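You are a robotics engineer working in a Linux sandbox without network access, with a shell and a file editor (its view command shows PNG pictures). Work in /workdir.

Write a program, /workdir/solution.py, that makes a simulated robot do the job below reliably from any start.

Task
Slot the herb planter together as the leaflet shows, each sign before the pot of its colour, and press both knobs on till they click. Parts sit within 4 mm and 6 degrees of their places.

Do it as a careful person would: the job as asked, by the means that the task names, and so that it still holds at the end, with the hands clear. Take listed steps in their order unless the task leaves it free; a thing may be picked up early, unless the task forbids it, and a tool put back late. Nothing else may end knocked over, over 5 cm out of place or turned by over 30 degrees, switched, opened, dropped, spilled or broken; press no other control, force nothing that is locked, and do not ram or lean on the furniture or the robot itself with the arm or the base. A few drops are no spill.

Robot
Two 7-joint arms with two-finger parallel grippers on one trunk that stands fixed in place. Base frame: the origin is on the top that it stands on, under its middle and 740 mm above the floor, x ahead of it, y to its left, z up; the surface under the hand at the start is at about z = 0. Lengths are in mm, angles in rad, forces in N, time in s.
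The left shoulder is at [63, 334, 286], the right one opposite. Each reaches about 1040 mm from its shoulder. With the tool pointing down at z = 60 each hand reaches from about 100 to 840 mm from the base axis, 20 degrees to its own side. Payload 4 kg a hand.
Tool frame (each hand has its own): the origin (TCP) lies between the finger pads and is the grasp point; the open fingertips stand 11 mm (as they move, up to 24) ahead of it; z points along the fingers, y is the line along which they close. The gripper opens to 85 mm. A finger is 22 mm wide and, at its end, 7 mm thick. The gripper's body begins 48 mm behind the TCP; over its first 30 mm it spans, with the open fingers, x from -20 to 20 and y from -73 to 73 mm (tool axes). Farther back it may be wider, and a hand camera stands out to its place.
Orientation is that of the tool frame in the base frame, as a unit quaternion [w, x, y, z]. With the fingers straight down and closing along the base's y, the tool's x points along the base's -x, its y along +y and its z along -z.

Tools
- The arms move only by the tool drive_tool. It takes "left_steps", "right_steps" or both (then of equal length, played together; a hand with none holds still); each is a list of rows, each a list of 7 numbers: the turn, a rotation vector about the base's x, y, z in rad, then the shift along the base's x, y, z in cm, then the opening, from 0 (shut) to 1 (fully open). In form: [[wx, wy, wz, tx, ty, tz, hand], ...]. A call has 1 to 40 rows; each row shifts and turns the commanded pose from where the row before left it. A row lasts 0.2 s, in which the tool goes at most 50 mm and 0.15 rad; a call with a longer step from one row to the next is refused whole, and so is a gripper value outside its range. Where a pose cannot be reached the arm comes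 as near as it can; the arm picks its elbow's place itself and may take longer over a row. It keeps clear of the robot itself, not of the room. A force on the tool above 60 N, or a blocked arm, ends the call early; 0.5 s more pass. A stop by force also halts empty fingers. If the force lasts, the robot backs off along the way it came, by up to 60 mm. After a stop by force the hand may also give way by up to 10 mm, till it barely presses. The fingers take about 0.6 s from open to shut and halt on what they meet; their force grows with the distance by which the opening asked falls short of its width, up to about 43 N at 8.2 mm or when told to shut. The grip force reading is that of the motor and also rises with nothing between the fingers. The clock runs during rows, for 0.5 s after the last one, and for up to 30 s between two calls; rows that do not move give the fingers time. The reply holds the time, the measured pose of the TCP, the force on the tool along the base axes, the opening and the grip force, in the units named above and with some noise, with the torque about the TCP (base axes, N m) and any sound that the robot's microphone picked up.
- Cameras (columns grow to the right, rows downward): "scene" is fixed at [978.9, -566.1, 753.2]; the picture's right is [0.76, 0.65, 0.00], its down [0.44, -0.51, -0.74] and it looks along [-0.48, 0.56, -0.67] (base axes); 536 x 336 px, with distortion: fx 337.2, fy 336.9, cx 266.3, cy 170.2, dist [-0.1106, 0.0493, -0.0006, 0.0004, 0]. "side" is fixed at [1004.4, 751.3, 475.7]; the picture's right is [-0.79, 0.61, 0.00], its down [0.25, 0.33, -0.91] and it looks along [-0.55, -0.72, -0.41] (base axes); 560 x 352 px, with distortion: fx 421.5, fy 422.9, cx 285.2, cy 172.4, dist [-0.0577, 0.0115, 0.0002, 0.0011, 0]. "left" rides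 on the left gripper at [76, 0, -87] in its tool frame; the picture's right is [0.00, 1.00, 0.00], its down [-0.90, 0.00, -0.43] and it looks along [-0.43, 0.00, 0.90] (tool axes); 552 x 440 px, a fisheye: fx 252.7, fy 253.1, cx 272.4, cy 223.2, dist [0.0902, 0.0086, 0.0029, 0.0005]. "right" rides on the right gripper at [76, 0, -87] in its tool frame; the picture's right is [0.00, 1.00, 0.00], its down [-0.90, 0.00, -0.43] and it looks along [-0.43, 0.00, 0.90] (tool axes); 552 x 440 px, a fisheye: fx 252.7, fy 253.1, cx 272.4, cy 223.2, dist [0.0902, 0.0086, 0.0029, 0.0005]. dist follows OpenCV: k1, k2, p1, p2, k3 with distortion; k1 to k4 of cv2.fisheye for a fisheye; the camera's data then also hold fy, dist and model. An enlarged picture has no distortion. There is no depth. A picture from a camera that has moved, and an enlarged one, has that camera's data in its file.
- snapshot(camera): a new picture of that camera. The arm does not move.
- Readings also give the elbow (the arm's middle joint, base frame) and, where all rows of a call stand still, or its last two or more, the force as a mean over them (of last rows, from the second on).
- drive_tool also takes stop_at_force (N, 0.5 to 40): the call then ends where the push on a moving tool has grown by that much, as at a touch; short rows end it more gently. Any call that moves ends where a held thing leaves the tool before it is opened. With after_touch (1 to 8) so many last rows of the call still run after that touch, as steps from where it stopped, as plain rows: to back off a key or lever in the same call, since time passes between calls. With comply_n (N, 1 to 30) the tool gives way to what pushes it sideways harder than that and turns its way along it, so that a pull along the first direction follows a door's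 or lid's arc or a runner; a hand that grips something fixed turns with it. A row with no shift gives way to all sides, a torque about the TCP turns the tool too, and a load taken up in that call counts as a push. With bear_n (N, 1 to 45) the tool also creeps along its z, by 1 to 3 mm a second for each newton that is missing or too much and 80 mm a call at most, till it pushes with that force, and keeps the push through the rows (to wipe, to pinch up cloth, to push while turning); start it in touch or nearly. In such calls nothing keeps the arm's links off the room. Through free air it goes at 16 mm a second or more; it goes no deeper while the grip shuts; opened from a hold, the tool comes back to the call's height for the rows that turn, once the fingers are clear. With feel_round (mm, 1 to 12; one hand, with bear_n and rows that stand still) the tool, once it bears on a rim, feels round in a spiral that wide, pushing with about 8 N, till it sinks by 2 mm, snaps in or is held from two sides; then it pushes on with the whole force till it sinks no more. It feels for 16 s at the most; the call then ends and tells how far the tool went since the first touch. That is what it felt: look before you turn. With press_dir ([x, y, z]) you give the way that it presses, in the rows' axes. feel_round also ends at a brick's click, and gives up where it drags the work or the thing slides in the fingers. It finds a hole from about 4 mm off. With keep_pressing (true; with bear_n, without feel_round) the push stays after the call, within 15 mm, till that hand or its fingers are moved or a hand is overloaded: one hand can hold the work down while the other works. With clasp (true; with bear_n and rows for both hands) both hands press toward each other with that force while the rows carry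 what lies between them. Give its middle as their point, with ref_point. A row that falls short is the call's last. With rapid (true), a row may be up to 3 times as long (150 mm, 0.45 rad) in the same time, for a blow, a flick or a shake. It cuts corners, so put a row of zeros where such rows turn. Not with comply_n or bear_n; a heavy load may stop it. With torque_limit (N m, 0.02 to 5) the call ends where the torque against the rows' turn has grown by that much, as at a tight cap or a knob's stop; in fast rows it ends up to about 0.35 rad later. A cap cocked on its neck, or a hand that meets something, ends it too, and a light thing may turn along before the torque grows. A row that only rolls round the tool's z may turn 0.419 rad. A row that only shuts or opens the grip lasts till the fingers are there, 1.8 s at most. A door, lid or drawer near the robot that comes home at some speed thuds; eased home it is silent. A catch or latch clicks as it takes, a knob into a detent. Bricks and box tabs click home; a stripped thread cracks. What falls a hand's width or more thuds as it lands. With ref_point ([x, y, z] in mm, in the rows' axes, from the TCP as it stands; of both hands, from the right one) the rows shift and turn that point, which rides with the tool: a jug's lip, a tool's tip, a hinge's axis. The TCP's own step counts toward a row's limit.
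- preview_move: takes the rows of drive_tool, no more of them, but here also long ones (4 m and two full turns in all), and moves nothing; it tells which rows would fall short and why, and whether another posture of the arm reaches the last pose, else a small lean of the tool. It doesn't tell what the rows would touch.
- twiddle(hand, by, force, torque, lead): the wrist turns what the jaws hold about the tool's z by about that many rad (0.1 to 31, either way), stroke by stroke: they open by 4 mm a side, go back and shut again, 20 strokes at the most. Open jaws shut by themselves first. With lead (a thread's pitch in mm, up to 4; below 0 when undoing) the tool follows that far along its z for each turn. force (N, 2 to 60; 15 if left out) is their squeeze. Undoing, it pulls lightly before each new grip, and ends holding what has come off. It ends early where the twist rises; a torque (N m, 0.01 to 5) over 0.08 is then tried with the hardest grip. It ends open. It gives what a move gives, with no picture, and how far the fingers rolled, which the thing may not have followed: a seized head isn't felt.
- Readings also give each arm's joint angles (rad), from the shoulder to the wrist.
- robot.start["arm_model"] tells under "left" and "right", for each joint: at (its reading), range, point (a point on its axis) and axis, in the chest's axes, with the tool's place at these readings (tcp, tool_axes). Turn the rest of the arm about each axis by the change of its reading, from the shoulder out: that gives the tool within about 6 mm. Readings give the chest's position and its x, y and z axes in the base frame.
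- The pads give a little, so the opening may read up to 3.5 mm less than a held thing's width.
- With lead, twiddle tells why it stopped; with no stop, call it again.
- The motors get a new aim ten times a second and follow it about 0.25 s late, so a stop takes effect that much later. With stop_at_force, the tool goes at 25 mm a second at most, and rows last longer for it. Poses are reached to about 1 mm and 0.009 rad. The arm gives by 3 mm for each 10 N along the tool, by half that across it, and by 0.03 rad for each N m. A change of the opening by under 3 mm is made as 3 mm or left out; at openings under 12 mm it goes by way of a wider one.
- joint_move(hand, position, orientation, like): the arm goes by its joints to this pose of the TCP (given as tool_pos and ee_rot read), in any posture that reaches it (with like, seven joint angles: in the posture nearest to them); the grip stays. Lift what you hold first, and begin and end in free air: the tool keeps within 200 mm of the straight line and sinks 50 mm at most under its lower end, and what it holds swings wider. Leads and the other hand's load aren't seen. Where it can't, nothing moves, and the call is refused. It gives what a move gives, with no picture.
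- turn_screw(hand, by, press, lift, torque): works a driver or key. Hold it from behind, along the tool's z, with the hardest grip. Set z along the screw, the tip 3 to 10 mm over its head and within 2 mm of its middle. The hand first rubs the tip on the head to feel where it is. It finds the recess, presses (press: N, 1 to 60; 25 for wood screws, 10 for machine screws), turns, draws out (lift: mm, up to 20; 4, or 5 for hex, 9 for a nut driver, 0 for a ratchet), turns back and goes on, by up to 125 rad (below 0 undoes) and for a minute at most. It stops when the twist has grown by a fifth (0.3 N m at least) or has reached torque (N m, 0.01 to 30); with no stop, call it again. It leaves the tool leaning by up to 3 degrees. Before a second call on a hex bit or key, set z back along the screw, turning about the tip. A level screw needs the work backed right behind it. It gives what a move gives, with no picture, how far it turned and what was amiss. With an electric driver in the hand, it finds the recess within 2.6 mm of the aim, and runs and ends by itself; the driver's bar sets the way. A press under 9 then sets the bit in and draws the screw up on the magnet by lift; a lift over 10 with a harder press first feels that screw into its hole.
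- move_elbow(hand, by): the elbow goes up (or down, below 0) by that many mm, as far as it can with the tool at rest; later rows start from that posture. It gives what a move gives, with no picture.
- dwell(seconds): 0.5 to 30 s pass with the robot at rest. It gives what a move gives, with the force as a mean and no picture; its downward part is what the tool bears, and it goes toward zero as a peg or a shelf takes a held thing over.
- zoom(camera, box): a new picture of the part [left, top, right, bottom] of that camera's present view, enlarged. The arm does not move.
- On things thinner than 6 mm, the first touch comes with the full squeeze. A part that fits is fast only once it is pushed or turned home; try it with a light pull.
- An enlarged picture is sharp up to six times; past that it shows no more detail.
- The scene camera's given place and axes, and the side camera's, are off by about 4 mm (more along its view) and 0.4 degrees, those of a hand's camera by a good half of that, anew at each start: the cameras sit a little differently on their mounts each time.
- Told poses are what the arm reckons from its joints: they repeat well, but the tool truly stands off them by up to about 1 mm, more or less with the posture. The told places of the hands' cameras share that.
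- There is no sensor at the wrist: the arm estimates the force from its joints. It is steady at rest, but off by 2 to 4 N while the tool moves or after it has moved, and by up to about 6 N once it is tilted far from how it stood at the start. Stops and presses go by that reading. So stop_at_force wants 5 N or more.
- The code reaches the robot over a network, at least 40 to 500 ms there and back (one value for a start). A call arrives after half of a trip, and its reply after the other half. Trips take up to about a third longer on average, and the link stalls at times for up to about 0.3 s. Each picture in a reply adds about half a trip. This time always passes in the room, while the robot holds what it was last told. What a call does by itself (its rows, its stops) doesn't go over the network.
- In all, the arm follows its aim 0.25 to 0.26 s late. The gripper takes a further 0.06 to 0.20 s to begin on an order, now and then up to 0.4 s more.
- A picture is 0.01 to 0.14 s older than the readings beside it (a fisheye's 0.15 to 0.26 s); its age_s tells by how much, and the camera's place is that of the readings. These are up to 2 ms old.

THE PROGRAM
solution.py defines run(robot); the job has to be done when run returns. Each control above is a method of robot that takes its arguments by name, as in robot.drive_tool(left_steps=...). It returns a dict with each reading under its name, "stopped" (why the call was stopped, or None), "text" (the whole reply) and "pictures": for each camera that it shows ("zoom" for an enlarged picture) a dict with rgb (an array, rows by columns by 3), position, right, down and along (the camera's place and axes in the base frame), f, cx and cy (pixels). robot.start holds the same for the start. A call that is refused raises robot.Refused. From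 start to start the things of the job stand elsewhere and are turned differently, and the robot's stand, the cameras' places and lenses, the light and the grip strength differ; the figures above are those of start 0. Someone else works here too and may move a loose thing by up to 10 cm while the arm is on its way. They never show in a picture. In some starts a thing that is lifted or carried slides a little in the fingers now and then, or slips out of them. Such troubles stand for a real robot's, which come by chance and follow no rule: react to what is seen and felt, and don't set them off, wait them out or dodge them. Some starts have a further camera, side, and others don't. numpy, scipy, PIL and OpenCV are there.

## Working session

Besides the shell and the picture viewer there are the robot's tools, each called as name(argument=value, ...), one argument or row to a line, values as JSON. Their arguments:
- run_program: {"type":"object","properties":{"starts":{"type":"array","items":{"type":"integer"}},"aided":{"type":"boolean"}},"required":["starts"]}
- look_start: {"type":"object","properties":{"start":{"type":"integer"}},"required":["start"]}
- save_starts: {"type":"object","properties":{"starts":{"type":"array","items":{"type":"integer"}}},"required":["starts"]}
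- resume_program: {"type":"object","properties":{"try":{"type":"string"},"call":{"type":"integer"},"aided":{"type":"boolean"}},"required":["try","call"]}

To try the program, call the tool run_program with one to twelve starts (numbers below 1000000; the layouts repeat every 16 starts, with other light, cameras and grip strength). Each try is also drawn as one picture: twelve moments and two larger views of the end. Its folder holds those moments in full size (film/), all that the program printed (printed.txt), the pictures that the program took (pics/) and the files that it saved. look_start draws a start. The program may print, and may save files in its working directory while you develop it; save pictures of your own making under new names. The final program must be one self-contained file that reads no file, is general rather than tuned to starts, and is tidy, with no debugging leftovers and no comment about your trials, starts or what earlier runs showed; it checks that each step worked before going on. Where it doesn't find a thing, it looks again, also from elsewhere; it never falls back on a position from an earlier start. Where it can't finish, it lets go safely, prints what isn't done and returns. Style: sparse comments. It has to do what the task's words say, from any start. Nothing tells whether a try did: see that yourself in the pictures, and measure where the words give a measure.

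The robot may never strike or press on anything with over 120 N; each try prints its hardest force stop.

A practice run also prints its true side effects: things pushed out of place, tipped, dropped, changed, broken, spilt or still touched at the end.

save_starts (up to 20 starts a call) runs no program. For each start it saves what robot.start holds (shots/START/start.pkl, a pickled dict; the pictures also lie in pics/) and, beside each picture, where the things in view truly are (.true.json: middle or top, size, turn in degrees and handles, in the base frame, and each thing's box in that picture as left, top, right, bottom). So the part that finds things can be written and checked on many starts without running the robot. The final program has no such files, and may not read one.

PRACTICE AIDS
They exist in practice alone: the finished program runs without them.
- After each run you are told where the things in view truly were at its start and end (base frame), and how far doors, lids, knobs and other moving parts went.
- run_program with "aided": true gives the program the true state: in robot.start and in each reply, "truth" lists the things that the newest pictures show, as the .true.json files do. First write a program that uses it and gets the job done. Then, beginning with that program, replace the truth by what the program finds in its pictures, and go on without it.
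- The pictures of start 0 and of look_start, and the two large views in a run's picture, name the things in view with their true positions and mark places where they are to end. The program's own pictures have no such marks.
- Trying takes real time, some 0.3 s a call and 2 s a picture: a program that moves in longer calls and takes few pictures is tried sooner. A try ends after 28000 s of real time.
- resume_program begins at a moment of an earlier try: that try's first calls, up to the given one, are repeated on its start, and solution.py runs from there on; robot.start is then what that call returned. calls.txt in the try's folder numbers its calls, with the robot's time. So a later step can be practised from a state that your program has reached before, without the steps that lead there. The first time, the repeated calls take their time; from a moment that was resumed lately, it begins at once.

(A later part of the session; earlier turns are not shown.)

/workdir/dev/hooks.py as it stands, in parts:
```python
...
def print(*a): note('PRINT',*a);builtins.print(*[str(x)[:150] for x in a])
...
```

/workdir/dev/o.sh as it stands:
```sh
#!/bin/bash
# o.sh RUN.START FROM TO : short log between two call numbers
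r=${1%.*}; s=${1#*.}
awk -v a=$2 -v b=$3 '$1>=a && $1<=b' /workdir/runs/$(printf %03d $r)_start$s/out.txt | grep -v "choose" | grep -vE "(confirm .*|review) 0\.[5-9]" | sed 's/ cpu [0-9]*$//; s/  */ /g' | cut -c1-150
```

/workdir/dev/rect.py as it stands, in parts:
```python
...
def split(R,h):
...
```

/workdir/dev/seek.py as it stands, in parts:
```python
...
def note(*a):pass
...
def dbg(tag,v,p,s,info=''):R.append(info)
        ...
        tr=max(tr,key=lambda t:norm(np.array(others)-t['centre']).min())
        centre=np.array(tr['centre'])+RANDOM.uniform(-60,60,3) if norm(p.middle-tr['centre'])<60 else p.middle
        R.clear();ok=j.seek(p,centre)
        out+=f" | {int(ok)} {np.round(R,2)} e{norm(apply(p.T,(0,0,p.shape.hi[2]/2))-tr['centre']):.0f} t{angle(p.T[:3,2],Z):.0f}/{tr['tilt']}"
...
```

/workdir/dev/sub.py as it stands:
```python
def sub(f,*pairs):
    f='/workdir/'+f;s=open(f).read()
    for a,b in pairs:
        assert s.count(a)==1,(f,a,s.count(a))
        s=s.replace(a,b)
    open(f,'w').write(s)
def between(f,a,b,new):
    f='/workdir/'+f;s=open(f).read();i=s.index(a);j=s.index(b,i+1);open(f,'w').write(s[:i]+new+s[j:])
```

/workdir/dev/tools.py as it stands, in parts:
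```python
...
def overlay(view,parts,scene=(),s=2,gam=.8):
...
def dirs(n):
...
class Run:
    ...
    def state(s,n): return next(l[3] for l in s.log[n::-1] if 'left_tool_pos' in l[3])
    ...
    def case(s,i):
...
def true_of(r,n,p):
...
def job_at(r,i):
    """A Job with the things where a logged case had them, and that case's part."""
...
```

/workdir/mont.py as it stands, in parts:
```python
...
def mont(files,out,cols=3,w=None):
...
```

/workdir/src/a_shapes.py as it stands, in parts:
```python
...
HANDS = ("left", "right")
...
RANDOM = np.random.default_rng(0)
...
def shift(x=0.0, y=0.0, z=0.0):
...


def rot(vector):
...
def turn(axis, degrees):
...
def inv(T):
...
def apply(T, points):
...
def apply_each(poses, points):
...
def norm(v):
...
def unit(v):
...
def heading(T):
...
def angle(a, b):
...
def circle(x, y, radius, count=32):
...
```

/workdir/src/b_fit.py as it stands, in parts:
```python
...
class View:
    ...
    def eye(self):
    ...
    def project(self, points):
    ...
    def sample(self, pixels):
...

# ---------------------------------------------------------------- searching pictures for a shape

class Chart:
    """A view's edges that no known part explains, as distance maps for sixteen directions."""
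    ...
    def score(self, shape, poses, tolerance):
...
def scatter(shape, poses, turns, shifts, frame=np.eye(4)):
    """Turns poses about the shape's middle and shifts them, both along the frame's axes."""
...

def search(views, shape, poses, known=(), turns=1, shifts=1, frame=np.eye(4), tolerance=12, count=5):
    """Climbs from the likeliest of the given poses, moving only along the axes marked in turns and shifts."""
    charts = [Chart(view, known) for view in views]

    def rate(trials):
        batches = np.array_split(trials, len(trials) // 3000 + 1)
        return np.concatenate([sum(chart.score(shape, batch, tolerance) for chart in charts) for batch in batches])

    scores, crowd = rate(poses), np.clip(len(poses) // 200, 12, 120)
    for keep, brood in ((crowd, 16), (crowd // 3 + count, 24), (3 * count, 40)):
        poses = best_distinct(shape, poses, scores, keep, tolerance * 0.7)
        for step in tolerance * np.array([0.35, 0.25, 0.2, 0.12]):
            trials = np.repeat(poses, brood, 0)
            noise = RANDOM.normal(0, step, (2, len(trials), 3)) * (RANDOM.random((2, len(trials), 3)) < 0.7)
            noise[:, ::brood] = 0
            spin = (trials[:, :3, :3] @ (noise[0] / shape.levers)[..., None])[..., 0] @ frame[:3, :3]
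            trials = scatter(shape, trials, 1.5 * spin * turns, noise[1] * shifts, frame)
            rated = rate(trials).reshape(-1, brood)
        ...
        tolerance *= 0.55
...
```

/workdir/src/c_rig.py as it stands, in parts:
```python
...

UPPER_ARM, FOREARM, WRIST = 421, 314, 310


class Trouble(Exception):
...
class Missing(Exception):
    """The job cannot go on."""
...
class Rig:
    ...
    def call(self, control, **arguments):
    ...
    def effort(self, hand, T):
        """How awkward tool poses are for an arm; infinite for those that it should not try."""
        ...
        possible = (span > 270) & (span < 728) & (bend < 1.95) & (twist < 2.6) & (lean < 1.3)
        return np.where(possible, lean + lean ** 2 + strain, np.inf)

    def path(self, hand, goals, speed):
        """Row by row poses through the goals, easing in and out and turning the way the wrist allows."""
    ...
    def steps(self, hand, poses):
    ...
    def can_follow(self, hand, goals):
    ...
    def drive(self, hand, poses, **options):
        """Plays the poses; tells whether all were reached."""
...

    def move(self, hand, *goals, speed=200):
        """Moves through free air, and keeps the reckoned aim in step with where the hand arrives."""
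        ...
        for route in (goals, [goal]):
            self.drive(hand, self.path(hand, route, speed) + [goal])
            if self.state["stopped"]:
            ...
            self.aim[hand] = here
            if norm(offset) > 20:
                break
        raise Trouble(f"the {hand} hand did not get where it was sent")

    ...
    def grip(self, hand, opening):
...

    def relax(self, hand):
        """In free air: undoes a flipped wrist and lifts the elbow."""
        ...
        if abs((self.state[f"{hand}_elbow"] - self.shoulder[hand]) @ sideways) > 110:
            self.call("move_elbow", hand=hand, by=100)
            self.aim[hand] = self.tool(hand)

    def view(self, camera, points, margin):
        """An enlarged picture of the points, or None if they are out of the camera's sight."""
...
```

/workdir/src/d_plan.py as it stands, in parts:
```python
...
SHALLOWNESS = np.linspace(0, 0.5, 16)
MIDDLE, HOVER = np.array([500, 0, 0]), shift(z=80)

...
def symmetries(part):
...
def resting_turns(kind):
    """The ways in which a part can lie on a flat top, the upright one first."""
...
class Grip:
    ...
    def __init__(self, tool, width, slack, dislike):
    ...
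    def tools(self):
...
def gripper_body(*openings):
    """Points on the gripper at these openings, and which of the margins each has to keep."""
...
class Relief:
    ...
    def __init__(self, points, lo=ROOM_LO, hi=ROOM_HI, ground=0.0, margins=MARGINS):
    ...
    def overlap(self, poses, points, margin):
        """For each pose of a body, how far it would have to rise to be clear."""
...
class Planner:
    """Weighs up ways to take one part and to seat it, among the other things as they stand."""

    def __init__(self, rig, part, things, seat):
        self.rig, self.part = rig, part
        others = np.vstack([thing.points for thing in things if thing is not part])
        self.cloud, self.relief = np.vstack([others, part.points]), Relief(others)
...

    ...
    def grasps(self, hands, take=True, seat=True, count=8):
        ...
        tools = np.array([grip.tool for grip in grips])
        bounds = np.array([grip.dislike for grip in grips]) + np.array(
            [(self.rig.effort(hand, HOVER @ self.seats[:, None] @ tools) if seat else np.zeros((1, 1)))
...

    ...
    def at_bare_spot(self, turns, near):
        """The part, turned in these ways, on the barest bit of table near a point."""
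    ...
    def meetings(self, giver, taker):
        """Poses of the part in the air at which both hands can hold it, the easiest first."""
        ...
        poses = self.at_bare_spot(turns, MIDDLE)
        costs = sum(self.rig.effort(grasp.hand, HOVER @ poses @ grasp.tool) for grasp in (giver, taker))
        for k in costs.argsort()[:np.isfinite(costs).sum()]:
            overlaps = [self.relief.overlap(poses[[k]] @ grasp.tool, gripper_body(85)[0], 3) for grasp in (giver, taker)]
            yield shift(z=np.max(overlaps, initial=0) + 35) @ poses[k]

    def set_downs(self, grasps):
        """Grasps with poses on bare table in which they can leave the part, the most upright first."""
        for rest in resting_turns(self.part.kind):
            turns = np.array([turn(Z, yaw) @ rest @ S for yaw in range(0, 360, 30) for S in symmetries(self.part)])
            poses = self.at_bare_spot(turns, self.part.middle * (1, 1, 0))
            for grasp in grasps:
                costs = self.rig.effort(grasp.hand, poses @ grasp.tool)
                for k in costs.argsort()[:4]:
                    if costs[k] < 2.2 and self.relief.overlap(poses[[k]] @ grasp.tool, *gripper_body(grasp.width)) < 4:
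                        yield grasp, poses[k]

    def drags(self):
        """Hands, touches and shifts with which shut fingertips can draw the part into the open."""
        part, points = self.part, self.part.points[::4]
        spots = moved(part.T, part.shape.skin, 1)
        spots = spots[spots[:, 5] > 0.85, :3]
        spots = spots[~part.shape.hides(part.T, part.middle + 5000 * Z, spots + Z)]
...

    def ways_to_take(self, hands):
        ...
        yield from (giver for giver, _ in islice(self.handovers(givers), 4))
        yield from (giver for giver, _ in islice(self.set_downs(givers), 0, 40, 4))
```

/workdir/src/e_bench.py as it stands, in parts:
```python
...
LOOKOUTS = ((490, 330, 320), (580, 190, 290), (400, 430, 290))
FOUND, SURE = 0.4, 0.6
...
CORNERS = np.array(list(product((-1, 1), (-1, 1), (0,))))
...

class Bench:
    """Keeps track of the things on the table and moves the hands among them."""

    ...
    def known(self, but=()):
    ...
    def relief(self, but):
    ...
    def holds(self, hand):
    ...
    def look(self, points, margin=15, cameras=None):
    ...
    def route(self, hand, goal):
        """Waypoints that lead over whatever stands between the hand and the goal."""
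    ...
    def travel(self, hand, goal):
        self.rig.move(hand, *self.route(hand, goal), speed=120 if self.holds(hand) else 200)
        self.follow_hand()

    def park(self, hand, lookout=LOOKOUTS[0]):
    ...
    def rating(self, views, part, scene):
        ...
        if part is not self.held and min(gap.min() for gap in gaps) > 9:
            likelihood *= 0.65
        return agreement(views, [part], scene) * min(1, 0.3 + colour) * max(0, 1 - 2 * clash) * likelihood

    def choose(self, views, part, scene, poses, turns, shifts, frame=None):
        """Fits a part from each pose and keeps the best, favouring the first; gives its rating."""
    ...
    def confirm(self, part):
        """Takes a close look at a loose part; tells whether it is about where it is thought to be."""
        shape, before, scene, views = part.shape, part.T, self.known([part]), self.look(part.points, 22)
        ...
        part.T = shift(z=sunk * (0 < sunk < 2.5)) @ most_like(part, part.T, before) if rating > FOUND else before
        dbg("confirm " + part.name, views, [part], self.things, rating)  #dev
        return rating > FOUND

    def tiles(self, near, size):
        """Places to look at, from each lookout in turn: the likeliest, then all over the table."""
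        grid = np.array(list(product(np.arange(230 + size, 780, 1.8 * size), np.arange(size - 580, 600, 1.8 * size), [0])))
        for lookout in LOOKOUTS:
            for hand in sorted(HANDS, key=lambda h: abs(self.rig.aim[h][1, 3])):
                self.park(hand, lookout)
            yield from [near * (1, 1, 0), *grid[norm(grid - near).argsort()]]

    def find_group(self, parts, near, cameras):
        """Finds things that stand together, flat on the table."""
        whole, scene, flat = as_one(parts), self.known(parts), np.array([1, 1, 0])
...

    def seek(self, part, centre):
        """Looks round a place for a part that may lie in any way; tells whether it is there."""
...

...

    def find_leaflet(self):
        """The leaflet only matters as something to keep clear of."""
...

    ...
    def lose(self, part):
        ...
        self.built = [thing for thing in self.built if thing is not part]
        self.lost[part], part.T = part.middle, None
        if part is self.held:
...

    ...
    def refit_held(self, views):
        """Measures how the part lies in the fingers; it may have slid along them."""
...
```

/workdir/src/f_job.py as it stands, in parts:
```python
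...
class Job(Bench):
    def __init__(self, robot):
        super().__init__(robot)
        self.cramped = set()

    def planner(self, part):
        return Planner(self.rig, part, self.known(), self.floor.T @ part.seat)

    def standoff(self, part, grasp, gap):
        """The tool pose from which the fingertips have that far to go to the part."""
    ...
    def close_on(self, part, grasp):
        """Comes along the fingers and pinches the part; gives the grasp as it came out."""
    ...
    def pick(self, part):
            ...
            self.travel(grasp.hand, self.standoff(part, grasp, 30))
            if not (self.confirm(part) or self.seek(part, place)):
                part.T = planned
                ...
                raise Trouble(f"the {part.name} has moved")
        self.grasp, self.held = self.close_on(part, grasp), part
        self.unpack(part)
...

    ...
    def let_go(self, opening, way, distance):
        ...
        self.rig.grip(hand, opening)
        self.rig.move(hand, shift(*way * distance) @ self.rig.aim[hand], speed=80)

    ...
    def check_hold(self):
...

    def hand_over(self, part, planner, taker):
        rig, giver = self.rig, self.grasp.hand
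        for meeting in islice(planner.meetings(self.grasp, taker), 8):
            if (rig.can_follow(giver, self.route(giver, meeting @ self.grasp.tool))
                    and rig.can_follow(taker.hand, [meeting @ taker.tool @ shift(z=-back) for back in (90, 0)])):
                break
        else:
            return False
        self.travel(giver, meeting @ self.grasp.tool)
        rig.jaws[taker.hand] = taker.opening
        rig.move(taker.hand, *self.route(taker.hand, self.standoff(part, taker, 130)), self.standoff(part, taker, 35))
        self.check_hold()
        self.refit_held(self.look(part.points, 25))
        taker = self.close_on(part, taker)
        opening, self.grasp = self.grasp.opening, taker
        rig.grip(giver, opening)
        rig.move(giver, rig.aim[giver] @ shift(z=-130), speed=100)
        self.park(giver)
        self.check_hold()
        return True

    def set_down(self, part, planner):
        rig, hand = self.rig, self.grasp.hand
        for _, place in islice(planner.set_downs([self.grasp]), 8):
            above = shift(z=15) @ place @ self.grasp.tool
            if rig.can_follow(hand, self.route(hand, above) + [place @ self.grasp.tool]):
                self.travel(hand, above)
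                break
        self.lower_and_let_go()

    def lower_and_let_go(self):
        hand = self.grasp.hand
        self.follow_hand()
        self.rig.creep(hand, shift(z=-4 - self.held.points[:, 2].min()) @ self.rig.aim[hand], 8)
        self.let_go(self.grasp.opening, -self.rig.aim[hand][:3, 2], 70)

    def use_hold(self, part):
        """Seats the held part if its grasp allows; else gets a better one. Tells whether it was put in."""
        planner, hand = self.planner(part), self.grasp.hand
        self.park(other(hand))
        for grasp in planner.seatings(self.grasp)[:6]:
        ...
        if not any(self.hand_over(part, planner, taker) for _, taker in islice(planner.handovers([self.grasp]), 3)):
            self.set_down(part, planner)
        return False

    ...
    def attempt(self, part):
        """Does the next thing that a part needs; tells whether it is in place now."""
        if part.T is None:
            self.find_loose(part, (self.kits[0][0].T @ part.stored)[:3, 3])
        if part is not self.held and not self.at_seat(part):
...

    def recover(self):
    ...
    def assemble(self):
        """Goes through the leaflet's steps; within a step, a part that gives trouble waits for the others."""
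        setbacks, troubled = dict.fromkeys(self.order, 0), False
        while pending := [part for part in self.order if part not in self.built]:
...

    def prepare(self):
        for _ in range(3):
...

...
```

```bash
cd /workdir && python3 - <<'E'
exec(open('dev/sub.py').read())
sub('src/c_rig.py',
('UPPER_ARM, FOREARM, WRIST = 421, 314, 310\n','UPPER_ARM, FOREARM, WRIST = 421, 314, 310\nWIDEST_ELBOW, WIDEST_WRIST = 440, 535\n'),
('''        return np.where(possible, lean''','''        possible &= np.abs(T[..., 1, 3] - WRIST * T[..., 1, 2]) < WIDEST_WRIST
        return np.where(possible, lean'''),
('''    def move(self, hand, *goals, speed=200):''','''    def sweep(self, hand, poses):
        """Plays the poses in legs with little turning, so that the elbow cannot swing far out unnoticed."""
        turned = np.cumsum(norm(np.array(*self.steps(hand, poses).values())[:, :3]))
        legs = turned // (turned[-1] / (turned[-1] // 0.7 + 1) + 1e-3)
        for leg in np.unique(legs):
            if turned[-1] > 0.15 and abs(self.state[f"{hand}_elbow"][1]) > WIDEST_ELBOW:
                self.lift_elbow(hand)
            if not self.drive(hand, np.array(poses)[legs == leg]):
                break

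    def move(self, hand, *goals, speed=200, slack=0):'''),
('self.drive(hand, self.path(hand, route, speed) + [goal])','self.sweep(hand, self.path(hand, route, speed) + [goal])'),
('''            if norm(offset) > 20:
''','''            if norm(offset) + 100 * norm(twist) < slack:
                return
            if norm(offset) > 20:
'''),
('''    def relax(self, hand):''','''    def lift_elbow(self, hand):
        self.call("move_elbow", hand=hand, by=100)
        self.aim[hand] = self.tool(hand)

    def relax(self, hand):'''),
('''            self.call("move_elbow", hand=hand, by=100)
            self.aim[hand] = self.tool(hand)
''','''            self.lift_elbow(hand)
'''))

sub('src/d_plan.py',
('''    def __init__(self, rig, part, things, seat):
        self.rig, self.part = rig, part
''','''    def __init__(self, rig, part, things, seat, variety=0.0):
        self.rig, self.part, self.variety = rig, part, variety
'''),
('''        bounds = np.array([grip.dislike for grip in grips]) + np.array(''','''        bounds = np.array([grip.dislike + RANDOM.uniform(0, self.variety) for grip in grips]) + np.array('''),
('MIDDLE, HOVER = np.array([500, 0, 0]), shift(z=80)','MIDDLE, HOVER, DRAW_BACK = np.array([500, 0, 0]), shift(z=80), shift(z=-140)'),
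('''        costs = sum(self.rig.effort(grasp.hand, HOVER @ poses @ grasp.tool) for grasp in (giver, taker))
''','''        costs = sum(self.rig.effort(grasp.hand, HOVER @ poses @ tool)
                    for grasp in (giver, taker) for tool in (grasp.tool, grasp.tool @ DRAW_BACK))
'''),
('''            overlaps = [self.relief.overlap(poses[[k]] @ grasp.tool, gripper_body(85)[0], 3) for grasp in (giver, taker)]
''','''            overlaps = self.relief.overlap(poses[k] @ [giver.tool, taker.tool], gripper_body(85)[0], 3)
'''),
('spots[:, 5] > 0.85, :3]','spots[:, 5] > 0.85 * spots[:, 5].max(), :3]'),
('islice(self.set_downs(givers), 0, 40, 4)','islice(self.set_downs(givers), 10)'))
between('src/d_plan.py','    def set_downs(','    def drags(','''    def set_downs(self, grasps):
        """Grasps, each with the poses on bare table in which it can leave the part; the most upright first."""
        for rest in resting_turns(self.part.kind):
            turns = np.array([turn(Z, yaw) @ rest @ symmetries(self.part) for yaw in range(0, 360, 30)])
            poses = self.at_bare_spot(np.vstack(turns), self.part.middle * (1, 1, 0)).reshape(turns.shape)
            for grasp in grasps:
                costs = self.rig.effort(grasp.hand, poses @ grasp.tool)
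                easy = poses[np.arange(len(poses)), costs.argmin(1)][costs.min(1) < 2.2]
                clear = easy[self.relief.overlap(easy @ grasp.tool, *gripper_body(grasp.width)) < 4]
                if len(clear):
                    yield grasp, clear

''')

sub('src/b_fit.py',('''# ---------------------------------------------------------------- searching''','''def end_matches(view, knob):
    """Whether the end that a knob turns to the camera is dark in the middle just if it is the bored one."""
    up = unit(apply(inv(knob.T), view.eye) - knob.shape.middle)[2]
    rings = [[(x, y, 16 * (up > 0)) for x, y in circle(0, 0, radius)] for radius in (3, 9.3)]
    middle, rim = view.sample(view.project(apply(knob.T, rings))[0]).mean(2)
    return abs(up) < 0.7 or (np.median(middle) + 1.5 < 0.65 * np.quantile(rim, 0.25)) == (up < 0)


# ---------------------------------------------------------------- searching'''))

sub('src/e_bench.py',
('speed=120 if self.holds(hand) else 200)','speed=120 if self.holds(hand) else 200, slack=25)'),
('''            likelihood *= 0.65
''','''            likelihood *= 0.65
        if part.kind == "knob" and not end_matches(min(views, key=lambda v: norm(v.eye - part.middle)), part):
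            likelihood *= 0.6
'''),
('''"""Takes a close look at a loose part; tells whether it is about where it is thought to be."""''','''"""Takes a close look at a loose part; gives its rating, or 0 if it is not about where it should be."""'''),
('''self.things, rating)  #dev
        return rating > FOUND

''','''self.things, rating)  #dev
        return rating if rating > FOUND else 0

'''),
('self.lost[part], part.T = part.middle, None','self.lost[part], part.T = part.T, None'))
between('src/e_bench.py','    def tiles(','    def find_group(','''    def tiles(self, near, size):
        """Places to look at, from each lookout in turn: the likeliest ones, then all over the table."""
        xs, ys = np.arange(230 + size, 780, 1.8 * size), np.arange(size - 580, 600, 1.8 * size)
        places = sorted([near * (1, 1, 0), *map(np.array, product(xs, ys, [0]))], key=lambda p: norm(p - near))
        for some, lookout in product((places[:4], places[4:]), LOOKOUTS):
            for hand in sorted(HANDS, key=lambda h: abs(self.rig.aim[h][1, 3])):
                self.park(hand, lookout)
            yield from some

''')
between('src/e_bench.py','    def seek(','    def find_leaflet(','''    def strewn(self, part, centre, yaw):
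        """Many ways in which a part may lie round a place; a good share lies close by and along the given yaw."""
        shape, rests, count = part.shape, resting_turns(part.kind), 24000 if part.kind == "knob" else 72000
        spread = RANDOM.uniform(-1, 1, (count, 4)) * RANDOM.choice([(0.4, 0.4, 0, 0.1), (1, 1, 0, 1), (1, 1, 0, 1)], count)
        tilts = RANDOM.normal(0, 1, (count, 3)) * RANDOM.choice((0, 0, 0.3, 1), (count, 1))
        poses = scatter(shape, RANDOM.choice(rests, count), tilts * (shape.levers.min() / shape.levers) ** 0.6, 0 * Z)
        yaws = np.radians(yaw) + np.pi * (spread[:, 3] + RANDOM.integers(2, size=count))
        poses, middles = scatter(shape, poses, np.outer(yaws, Z), 0 * Z), centre + 130 * spread[:, :3]
        poses[:, :3, 3] = middles - poses[:, :3, :3] @ shape.middle
        underside = np.vstack([shape.hull, RANDOM.choice(shape.points, 30)])
        poses[:, 2, 3] += self.relief([part, self.held]).overlap(poses, underside, 1) - 1.5
        if self.leaflet.T is None:
            return poses
        across, behind, _ = apply(inv(self.leaflet.T), middles).T
        return poses[(np.abs(across) > self.leaflet.shape.hi[0]) | (behind < 0)]

    def seek(self, part, centre, yaw):
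        """Looks round a place for a part that may lie in any way; gives its rating, or 0 if it is not there."""
        shape, scene, guesses = part.shape, self.known([part]), self.strewn(part, centre, yaw)
        views = self.look(centre * (1, 1, 0) + 130 * CORNERS + 30 * Z, shape.radius / 2 + 20)
        if not (views and len(guesses)):
            return 0
        poses = search(views, shape, guesses, scene, tolerance=np.clip(shape.radius / 3, 7, 20), count=5)
        rating = self.choose(views, part, scene, poses, 5, 3)
        dbg("loose " + part.name, views, [part], self.things, rating)  #dev
        return self.confirm(part) if rating > FOUND / 4 else 0

    def find_loose(self, part, last):
        """Searches outward from a part's last pose; a doubtful find counts only when no better one turns up."""
        best, found = 0, None
        for count, centre in enumerate(self.tiles(apply(last, part.shape.middle), 130)):
            rating = self.seek(part, centre, heading(last))
            if rating > best:
                best, found = rating, part.T
            part.T = found if best > SURE - 0.02 * count else None
            if part.T is not None:
                return
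        raise Missing(f"the {part.name} was not found")

''')

sub('src/f_job.py',
('''        self.cramped = set()
''','''        self.cramped, self.setbacks, self.fumbles = set(), dict.fromkeys(self.order, 0), 0
'''),
('''        return Planner(self.rig, part, self.known(), self.floor.T @ part.seat)
''','''        variety = 0.3 * max(0, self.setbacks[part] - 2)
        return Planner(self.rig, part, self.known(), self.floor.T @ part.seat, variety)
'''),
('self.seek(part, place))','self.seek(part, place, heading(planned)))'),
('self.grasp, self.held = self.close_on(part, grasp), part','self.grasp, self.held, self.fumbles = self.close_on(part, grasp), part, 0'),
('@ self.rig.aim[hand], speed=80)','@ self.rig.aim[hand], speed=80, slack=25)'),
('self.set_down(part, planner)\n','self.set_down(part)\n'),
('self.find_loose(part, (self.kits[0][0].T @ part.stored)[:3, 3])','self.find_loose(part, self.kits[0][0].T @ part.stored)'))
between('src/f_job.py','    def hand_over(','    def lower_and_let_go(','''    def hand_over(self, part, planner, taker):
        rig, giver = self.rig, self.grasp
        for meeting in islice(planner.meetings(giver, taker), 12):
            giving, taking = meeting @ giver.tool, meeting @ taker.tool
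            if (rig.can_follow(giver.hand, self.route(giver.hand, giving) + [giving @ DRAW_BACK])
                    and rig.can_follow(taker.hand, self.route(taker.hand, taking @ DRAW_BACK) + [taking])):
                break
        else:
            return False
        self.travel(giver.hand, giving)
        rig.jaws[taker.hand] = taker.opening
        self.travel(taker.hand, taking @ DRAW_BACK)
        rig.move(taker.hand, self.standoff(part, taker, 35))
        self.check_hold()
        self.refit_held(self.look(part.points, 25))
        self.grasp = self.close_on(part, taker)
        rig.grip(giver.hand, giver.opening)
        rig.move(giver.hand, rig.aim[giver.hand] @ DRAW_BACK, speed=100, slack=50)
        self.park(giver.hand)
        self.check_hold()
        return True

    def prospect(self, part, T):
        """What it would cost to take a part from a pose straight to its seat."""
        twin = copy(part)
        twin.T = T
        grasps = Planner(self.rig, twin, self.known([part]), self.floor.T @ part.seat).grasps(HANDS, count=1)
        return grasps[0].cost if grasps else 50 + RANDOM.random()

    def set_down(self, part):
        rig, hand, tool = self.rig, self.grasp.hand, self.grasp.tool
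        places = (place for _, poses in self.planner(part).set_downs([self.grasp])
                  for place in sorted(poses, key=lambda T: self.prospect(part, T) + rig.effort(hand, T @ tool)))
        for place in places:
            above = shift(z=15) @ place @ tool
            if rig.can_follow(hand, self.route(hand, above) + [place @ tool]):
                self.travel(hand, above)
                break
        self.lower_and_let_go()

''')
between('src/f_job.py','        setbacks, troubled = dict','    def prepare(','''        setbacks, troubled = self.setbacks, False
        while pending := [part for part in self.order if part not in self.built]:
            step = [part for part in pending if part.kind == pending[0].kind]
            part = self.held or min(step, key=lambda p: (p in self.cramped, setbacks[p] // 3))
            if setbacks[part] >= 15:
                raise Missing(f"the {part.name} could not be put in")
            note("==", part.name, self.rig.state["t"], troubled)  #dev
            try:
                if troubled:
                    self.recover()
                    troubled = False
                elif self.held and (part not in step or self.fumbles > 2):
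                    self.set_down(part)
                elif self.attempt(part):
                    self.built.append(part)
                else:
                    setbacks[part] += 1
            except Trouble as trouble:
                print(f"{part.name}: {trouble}")
                setbacks[part], self.fumbles, troubled = setbacks[part] + 1, self.fumbles + 1, True

''')
sub('dev/seek.py',("ok=j.seek(p,centre)","ok=j.seek(p,centre,tr['yaw']+RANDOM.uniform(-15,15) if norm(p.middle-tr['centre'])<90 else 0)>0"),
("RANDOM.uniform(-60,60,3) if norm(p.middle-tr['centre'])<60","RANDOM.uniform(-50,50,3) if norm(p.middle-tr['centre'])<90"))
E
(timeout 550 python3 dev/seek.py 2 14.4:35 14.4:71 14.4:130 14.6:29 14.6:54 14.7:82 14.7:48 16.14:155 > /tmp/s1.txt 2>&1 &  timeout 550 python3 dev/seek.py 2 16.1:51 16.1:53 14.9:23 14.12:29 14.13:287 14.14:100 14.12:32 16.1:141 16.1:185 > /tmp/s2.txt 2>&1; wait); cat /tmp/s1.txt /tmp/s2.txt | cut -c1-200
```

```text
14.4:35 rail  | 1 [0.6 0.6] e2 t77/75 | 1 [0.6 0.6] e2 t77/75 4
14.4:71 pot  | 1 [0.67 0.67] e2 t83/83 | 1 [0.66 0.66] e2 t83/83 3
14.4:130 sign  | 1 [0.65 0.65] e1 t90/90 | 1 [0.65 0.65] e1 t90/90 3
14.6:29 panel  | 1 [0.63 0.63] e2 t90/90 | 1 [0.63 0.63] e2 t90/90 3
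14.6:54 rail  | 1 [0.43 0.43] e7 t47/90 | 1 [0.48 0.51] e3 t100/90 3
14.7:82 pot  | 1 [0.34 0.47] e4 t10/0 | 1 [0.48 0.67] e2 t0/0 2
14.7:48 deck  | 1 [0.71 0.71] e2 t0/0 | 1 [0.71 0.71] e2 t0/0 3
16.14:155 knob  | 1 [0.58 0.55] e3 t169/180 | 1 [0.49 0.57] e2 t169/180 3
16.1:51 rail  | 0 [0.22 0.26] e54 t141/68 | 0 [0.14 0.14] e42 t14/68 4
16.1:53 rail  | 0 [0.14 0.17] e215 t9/68 | 0 [0.23 0.26] e57 t35/68 3
14.9:23 panel  | 1 [0.66 0.66] e2 t94/94 | 1 [0.66 0.66] e2 t94/94 2
14.12:29 panel  | 1 [0.69 0.69] e1 t71/71 | 1 [0.69 0.68] e1 t71/71 2
14.13:287 bar  | 1 [0.72 0.72] e2 t1/0 | 1 [0.72 0.72] e2 t1/0 3
14.14:100 sign  | 1 [0.65 0.65] e2 t90/90 | 1 [0.65 0.65] e2 t90/90 3
14.12:32 panel  | 0 [0.16 0.18] e332 t45/71 | 0 [0.27 0.27] e341 t47/71 3
16.1:141 rail  | 0 [0.28 0.28] e388 t16/68 | 0 [0.32 0.35] e398 t17/68 3
16.1:185 rail  | 1 [0.42 0.5 ] e431 t126/68 | 0 [0.3  0.33] e380 t9/68 3
```

```bash
cd /workdir && dev/o.sh 16.1 178 236 | grep -E "rail" | head; cat > /tmp/k.py <<'E'
exec(open('dev/tools.py').read())
r=Run('16.1')
good=[i for i,d in enumerate(r.dbg) if d[0]=='confirm rail' and 51<i<60]
j,p,v=job_at(r,51)
for i in good:
    T=r.case(i)[1][0].T;p.T=T.copy();scene=j.known([p])
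    rt=j.choose(v,p,scene,[T],5,3)
    ch=[Chart(x,scene) for x in v]
    print(i,true_of(r,r.dbg[51][1],p),rt,[[round(float(c.score(p.shape,p.T[None],t)[0])) for c in ch] for t in (20,11,6)])
tr=r.state(r.dbg[51][1])['truth'];print([ (t['centre'],t['yaw'],t['tilt']) for t in tr if t['name'].startswith('rail') or 'rail' in t['name']])
g=j.strewn(p,np.array([450,-290,0.]),heading(T));ps=search(v,p.shape,g,scene,tolerance=20,count=12)
for T in ps:
    p.T=T;print(true_of(r,r.dbg[51][1],p),[round(float(sum(c.score(p.shape,p.T[None],t)[0] for c in ch))) for t in (20,11,6)])
E
python3 /tmp/k.py
```

```text
178 PRINT TEST DROP rail 55 [ 443. -281. 94.] opening 0.0
178 PRINT rail: test drop
178 == rail 175.9 True
225 [51] loose rail 0.1 err [10.9 4.01 -6.78] yaw 0.2 tilt 8.8/0
228 [52] confirm rail 0.08 err [10.9 4.01 -6.78] yaw 0.2 tilt 8.8/0
231 [53] loose rail 0.21 err [12.17 14.1 1.56] yaw -1.2 tilt 13.3/0
234 [54] confirm rail 0.41 err [11.05 15.34 10.96] yaw -0.9 tilt 1.3/0
234 == rail 185.1 False
234 PRINT rail: the rail lay where the fingers could not take it
234 == rail 185.1 True
    choose rail [0.13]
52 err [11.84  3.12 -7.05] tilt 6/0 0.1308161963787888 [[194, 346, 116], [106, 265, 67], [50, 167, 36]]
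    choose rail [0.35]
54 err [ 9.59 12.38  7.95] tilt 2/0 0.35458972630280433 [[149, 220, 96], [49, 124, 53], [7, 57, 33]]
[([456.0, -281.0, 25.0], 95.0, 68), ([405.0, -286.0, 24.0], 95.0, 0)]
err [  7.43   1.87 -11.23] tilt 15/0 [816, 632, 486]
err [  6.25   7.46 -13.5 ] tilt 14/0 [802, 607, 469]
err [ 9.35  7.27 -3.68] tilt 15/0 [808, 619, 463]
err [  2.82  12.28 -22.92] tilt 16/0 [838, 647, 459]
err [ 7.37 18.32 -6.77] tilt 14/0 [790, 607, 455]
err [11.34  0.26 -4.14] tilt 16/0 [755, 588, 452]
err [ 6.04 15.76 -9.66] tilt 15/0 [791, 594, 451]
err [  5.47  17.79 -14.71] tilt 16/0 [762, 573, 430]
err [20.74 12.68 27.78] tilt 32/0 [727, 569, 418]
err [13.21 -6.67  1.86] tilt 16/0 [705, 534, 403]
err [22.11 27.4  36.83] tilt 41/0 [694, 539, 402]
err [-23.84   4.29  50.69] tilt 39/68 [687, 532, 396]
```

```bash
cd /workdir && cat > /tmp/k.py <<'E'
exec(open('dev/tools.py').read())
r=Run('16.1')
j,p,v=job_at(r,51);scene=j.known([p]);ch=[Chart(x,scene) for x in v];c0=[Chart(x,()) for x in v]
print([t.name for t in j.things if t.T is None])
for s in (-68,68):
    T=shift(456,-281,25)@turn(Z,95)@turn(X,s)@shift(z=-18)
    rt=j.choose(v,p,scene,[T],5,3)
    print(true_of(r,r.dbg[51][1],p),rt,[[round(float(c.score(p.shape,p.T[None],t)[0])) for c in ch+c0] for t in (20,11,6)])
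ims=[overlay(x,[p],scene) for x in v[:2]]+[cv2.cvtColor(((c.maps[:16].min(0)==0)*255).astype('u1'),8) for c in ch[:2]]
mont(ims,'/tmp/a.png',2,700)
E
python3 /tmp/k.py
```

```text
['knob', 'knob']
    choose rail [0.36]
err [ 1.79  0.32 -2.19] tilt 72/68 0.3562727090943363 [[92, 183, 32, 191, 222, 72], [27, 97, 20, 80, 120, 43], [12, 37, 15, 35, 51, 22]]
    choose rail [0.87]
err [-0.3   0.57 -0.03] tilt 68/68 0.8671161757613454 [[267, 231, 39, 437, 471, 126], [216, 197, 24, 435, 427, 104], [191, 164, 19, 431, 367, 93]]
```

View /tmp/a.png

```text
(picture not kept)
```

```bash
cd /workdir && python3 - <<'E'
exec(open('dev/sub.py').read())
if 'prior' not in open('src/b_fit.py').read().split('def search')[1]:
  sub('src/b_fit.py',
('''def search(views, shape, poses, known=(), turns=1, shifts=1, frame=np.eye(4), tolerance=12, count=5):''',
 '''def search(views, shape, poses, known=(), turns=1, shifts=1, frame=np.eye(4), tolerance=12, count=5, prior=None):'''),
('''        return np.concatenate([sum(chart.score(shape, batch, tolerance) for chart in charts) for batch in batches])
''','''        scores = np.concatenate([sum(chart.score(shape, batch, tolerance) for chart in charts) for batch in batches])
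        return scores * prior(trials) if prior else scores
'''))
  between('src/e_bench.py','    def strewn(','    def find_loose(','''    def seek(self, part, centre, yaw):
        """Looks round a place for a part that may lie in any way; gives its rating, or 0 if it is not there."""
        shape, scene, relief = part.shape, self.known([part]), self.relief([part, self.held, self.leaflet])
        views = self.look(centre * (1, 1, 0) + 130 * CORNERS + 30 * Z, shape.radius / 2 + 20)
        if not views:
            return 0
        guesses, feet = strewn(part, centre, yaw), np.vstack([shape.hull, RANDOM.choice(shape.points, 40)])
        guesses[:, 2, 3] += relief.overlap(guesses, feet, 1) - 1.5

        def resting(poses):
            grounded = 0.4 + 0.6 * np.exp(-((relief.overlap(poses, feet, 1) - 2) / 8) ** 2)
            return grounded * ~self.behind_leaflet(apply_each(poses, shape.middle[None])[:, 0])

        poses = [T for known in (scene, ()) for T in
                 search(views, shape, guesses, known, tolerance=np.clip(shape.radius / 3, 7, 20), prior=resting)]
        rating = self.choose(views, part, scene, poses, 5, 3)
        dbg("loose " + part.name, views, [part], self.things, rating)  #dev
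        return self.confirm(part) if rating > FOUND / 4 and not self.behind_leaflet(part.middle) else 0

    def behind_leaflet(self, points):
        local = 0 * points if self.leaflet.T is None else apply(inv(self.leaflet.T), points)
        return (np.abs(local[..., 0]) < self.leaflet.shape.hi[0]) & (local[..., 1] > 5)

''')
  sub('src/e_bench.py',('''class Bench:''','''def strewn(part, centre, yaw):
    """Many ways in which a part may lie round a place; a good share lies close by and along the given yaw."""
    shape, count = part.shape, 24000 if part.kind == "knob" else 72000
    ranges = RANDOM.choice([(50, 50, 0, 0.1), (130, 130, 0, 1), (130, 130, 0, 1)], count)
    spread = RANDOM.uniform(-ranges, ranges)
    tilts = RANDOM.normal(0, RANDOM.choice((0, 0, 0.3, 1), (count, 1)) * (shape.levers.min() / shape.levers) ** 0.6)
    yaws = np.radians(yaw) + np.pi * (spread[:, 3] + RANDOM.integers(2, size=count))
    poses = RANDOM.choice(resting_turns(part.kind), count)
    poses[:, :3, :3] = rot(np.outer(yaws, Z)) @ rot(tilts) @ poses[:, :3, :3]
    poses[:, :3, 3] = centre + spread[:, :3] - poses[:, :3, :3] @ shape.middle
    return poses


class Bench:'''))
E
cat > dev/seekall.sh <<'E'
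#!/bin/bash
cd /workdir
(timeout 570 python3 dev/seek.py ${1:-2} 14.4:35 14.4:71 14.4:130 14.6:29 14.6:54 14.7:82 14.7:48 16.14:155 > /tmp/s1.txt 2>&1 &  timeout 570 python3 dev/seek.py ${1:-2} 16.1:51 16.1:53 14.9:23 14.12:29 14.13:287 14.14:100 14.12:32 16.1:141 16.1:185 > /tmp/s2.txt 2>&1; wait); cat /tmp/s1.txt /tmp/s2.txt | cut -c1-200
E
chmod +x dev/seekall.sh; dev/seekall.sh 3
```

```text
14.4:35 rail  | 1 [0.6 0.6] e2 t77/75 | 1 [0.6 0.6] e2 t77/75 | 1 [0.6 0.6] e2 t77/75 5
14.4:71 pot  | 1 [0.67 0.67] e2 t83/83 | 1 [0.66 0.66] e2 t83/83 | 1 [0.67 0.67] e2 t83/83 4
14.4:130 sign  | 1 [0.65 0.65] e1 t90/90 | 1 [0.65 0.65] e1 t90/90 | 1 [0.65 0.65] e1 t90/90 5
14.6:29 panel  | 1 [0.63 0.63] e2 t90/90 | 1 [0.63 0.63] e2 t90/90 | 1 [0.63 0.64] e2 t90/90 5
14.6:54 rail  | 1 [0.48 0.51] e3 t100/90 | 1 [0.48 0.51] e3 t100/90 | 1 [0.48 0.51] e3 t100/90 5
14.7:82 pot  | 1 [0.64 0.68] e1 t0/0 | 1 [0.53 0.65] e2 t0/0 | 1 [0.44 0.66] e2 t0/0 5
14.7:48 deck  | 1 [0.71 0.71] e2 t0/0 | 1 [0.71 0.71] e2 t0/0 | 1 [0.71 0.71] e2 t0/0 6
16.14:155 knob  | 1 [0.57 0.6 ] e7 t10/180 | 1 [0.55 0.6 ] e7 t9/180 | 1 [0.54 0.53] e3 t171/180 4
16.1:51 rail  | 1 [0.84 0.87] e1 t68/68 | 1 [0.84 0.87] e1 t68/68 | 1 [0.84 0.87] e1 t68/68 4
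16.1:53 rail  | 1 [0.86 0.86] e1 t68/68 | 1 [0.83 0.86] e1 t68/68 | 1 [0.83 0.86] e1 t68/68 4
14.9:23 panel  | 1 [0.66 0.66] e2 t94/94 | 1 [0.66 0.66] e2 t94/94 | 1 [0.66 0.66] e2 t94/94 5
14.12:29 panel  | 1 [0.68 0.69] e1 t71/71 | 1 [0.69 0.68] e1 t71/71 | 1 [0.68 0.69] e1 t71/71 5
14.13:287 bar  | 1 [0.72 0.72] e2 t1/0 | 1 [0.72 0.72] e2 t1/0 | 1 [0.72 0.72] e2 t1/0 5
14.14:100 sign  | 1 [0.62 0.65] e2 t90/90 | 1 [0.65 0.65] e2 t90/90 | 1 [0.65 0.65] e2 t90/90 5
14.12:32 panel  | 0 [0.28 0.3 ] e275 t91/71 | 0 [0.26 0.3 ] e297 t81/71 | 0 [0.28 0.32] e287 t37/71 6
16.1:141 rail  | 0 [0.36 0.36] e394 t17/68 | 1 [0.44 0.41] e391 t67/68 | 0 [0.4  0.34] e337 t63/68 5
16.1:185 rail  | 0 [0.38 0.33] e414 t65/68 | 0 [0.31 0.24] e382 t47/68 | 0 [0.31 0.32] e347 t47/68 5
```

```bash
cd /workdir && cat > dev/knobs.py <<'E'
# knobs.py RUN...: repeats the logged knob confirmations offline
exec(open('/workdir/dev/tools.py').read())
def note(*a):pass
def dbg(*a):pass
for d in sum([dirs(a) for a in sys.argv[1:]],[]):
    r=Run(d);out=[]
    for i in [i for i,x in enumerate(r.dbg) if x[0]=='confirm knob'][:7]:
        j,p,v=job_at(r,i)
        c=p.middle;t=min((t for t in r.state(r.dbg[i][1])['truth'] if 'knob' in t['name']),key=lambda t:norm(c-t['centre']))
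        if norm(c-t['centre'])>8: continue
        rt=j.confirm(p);a=angle(p.T[:3,2],Z)
        out.append(f"{i}:d{min(norm(x.eye-c) for x in v):.0f} {rt:.2f} {a:.0f}/{t.get('tilt')}{'!!' if abs(a-t['tilt'])>20 else ''} |")
    print(d[-11:],*out,flush=True)
E
(timeout 570 python3 dev/knobs.py 13 > /tmp/s1.txt 2>&1 & timeout 570 python3 dev/knobs.py 16 14.4 14.7 > /tmp/s2.txt 2>&1; wait); cat /tmp/s1.txt /tmp/s2.txt | cut -c1-220; cat dev/chain.py
```

```text
/013_start0 7:d410 0.91 1/0 | 9:d412 0.89 1/0 | 99:d170 0.96 0/0 | 106:d171 0.88 0/0 |
/013_start1 7:d412 0.77 17/17 | 9:d409 0.90 1/0 | 104:d170 0.77 16/17 | 112:d170 0.92 1/0 |
/013_start2 7:d395 0.95 1/0 | 9:d419 0.80 1/0 | 99:d162 0.97 1/0 | 106:d162 0.80 1/0 |
/013_start3 7:d424 0.85 0/0 |
/013_start5 7:d405 0.82 17/18 | 9:d442 0.42 17/18 | 13:d445 0.43 15/18 | 25:d512 0.59 18/18 |
/013_start8 7:d404 0.86 1/0 | 13:d425 0.67 17/17 | 103:d169 0.86 0/0 | 111:d169 0.65 16/17 |
013_start10 7:d409 0.85 0/0 | 9:d436 0.80 19/17 | 99:d167 0.89 1/0 | 106:d169 0.70 13/17 |
013_start11 7:d418 0.88 0/0 | 9:d411 0.85 25/25 | 98:d163 0.86 0/0 | 105:d164 0.70 25/25 |
/016_start0 151:d409 0.73 0/0 | 152:d171 0.95 0/0 | 166:d498 0.85 0/0 | 167:d167 0.87 1/0 | 175:d412 0.86 2/0 | 176:d170 0.83 1/0 | 190:d424 0.59 86/90 |
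/016_start1
/016_start2 349:d395 0.96 0/0 | 350:d162 0.97 1/0 | 358:d418 0.84 0/0 | 359:d161 0.80 1/0 |
/016_start3 153:d424 0.86 0/0 | 154:d167 0.86 1/0 | 167:d412 0.70 90/90 | 168:d167 0.76 89/90 | 170:d170 0.73 89/90 |
/016_start6 249:d413 0.85 21/21 | 250:d169 0.67 20/21 | 263:d407 0.91 0/0 | 278:d394 0.93 1/0 | 279:d170 0.89 0/0 |
016_start12 181:d409 0.91 0/0 | 182:d168 0.93 0/0 | 196:d407 0.92 0/0 | 197:d167 0.93 0/0 | 205:d408 0.88 1/0 | 206:d168 0.89 1/0 | 221:d399 0.85 2/0 |
016_start14 132:d420 0.78 24/26 | 133:d165 0.68 30/26 | 147:d396 0.84 1/0 | 148:d166 0.83 2/0 | 156:d402 0.63 179/180 | 157:d165 0.54 179/180 |
016_start15
/014_start4 181:d404 0.93 1/0 | 182:d169 0.84 3/0 | 189:d396 0.94 2/0 | 190:d168 0.91 1/0 | 199:d419 0.88 1/0 | 200:d167 0.85 2/0 |
/014_start7 132:d424 0.43 1/0 |
exec(open('/workdir/dev/lying.py').read().split("if __name__")[0])
def way(pl):
    if pl.grasps(HANDS,count=1):return 'D'
    gv=pl.grasps(HANDS,seat=False,count=500)
    return '.' if not gv else 'H' if next(pl.handovers(gv),0) else 'S' if next(pl.set_downs(gv),0) else 'x'
def chain(j,p):
    out=''
    for k in range(3):
        p.T=shift(z=min(2.5,j.relief([p]).overlap(p.T[None],p.shape.points,0)[0]-.4))@p.T
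        pl=j.planner(p);out+=way(pl)
        if out[-1] not in '.x':break
        d=next(pl.drags(),None)
        if d is None:out+='!';break
        p.T=d[2]@p.T;out+='%d'%norm(d[2][:3,3])
    return out
ims=[]
for kind in sys.argv[2:]:
  for j,p in cases(kind,24):
    pl=j.planner(p)
    if pl.grasps(HANDS,seat=False,count=1):continue
    T0=p.T;c=chain(j,p);print(c,end=' ')
    if c[-1] in '!.x0123456789':
        m=j.relief([p]).maps[0];im=cv2.cvtColor((255*(m/160).clip(0,1)**.4).astype('u1'),cv2.COLOR_GRAY2BGR)
        for T,col in ((T0,(0,255,0)),(p.T,(0,0,255))):
            q=(apply(T,p.shape.points)[:,:2]-ROOM_LO).astype(int).clip(0,ROOM_HI-ROOM_LO-1);im[q[:,0],q[:,1]]=col
        im=cv2.copyMakeBorder(im,150,150,150,150,0);a,b=(p.middle[:2]-ROOM_LO).astype(int);ims.append(im[a:a+300,b:b+300])
mont(ims,sys.argv[1],6,300)
```

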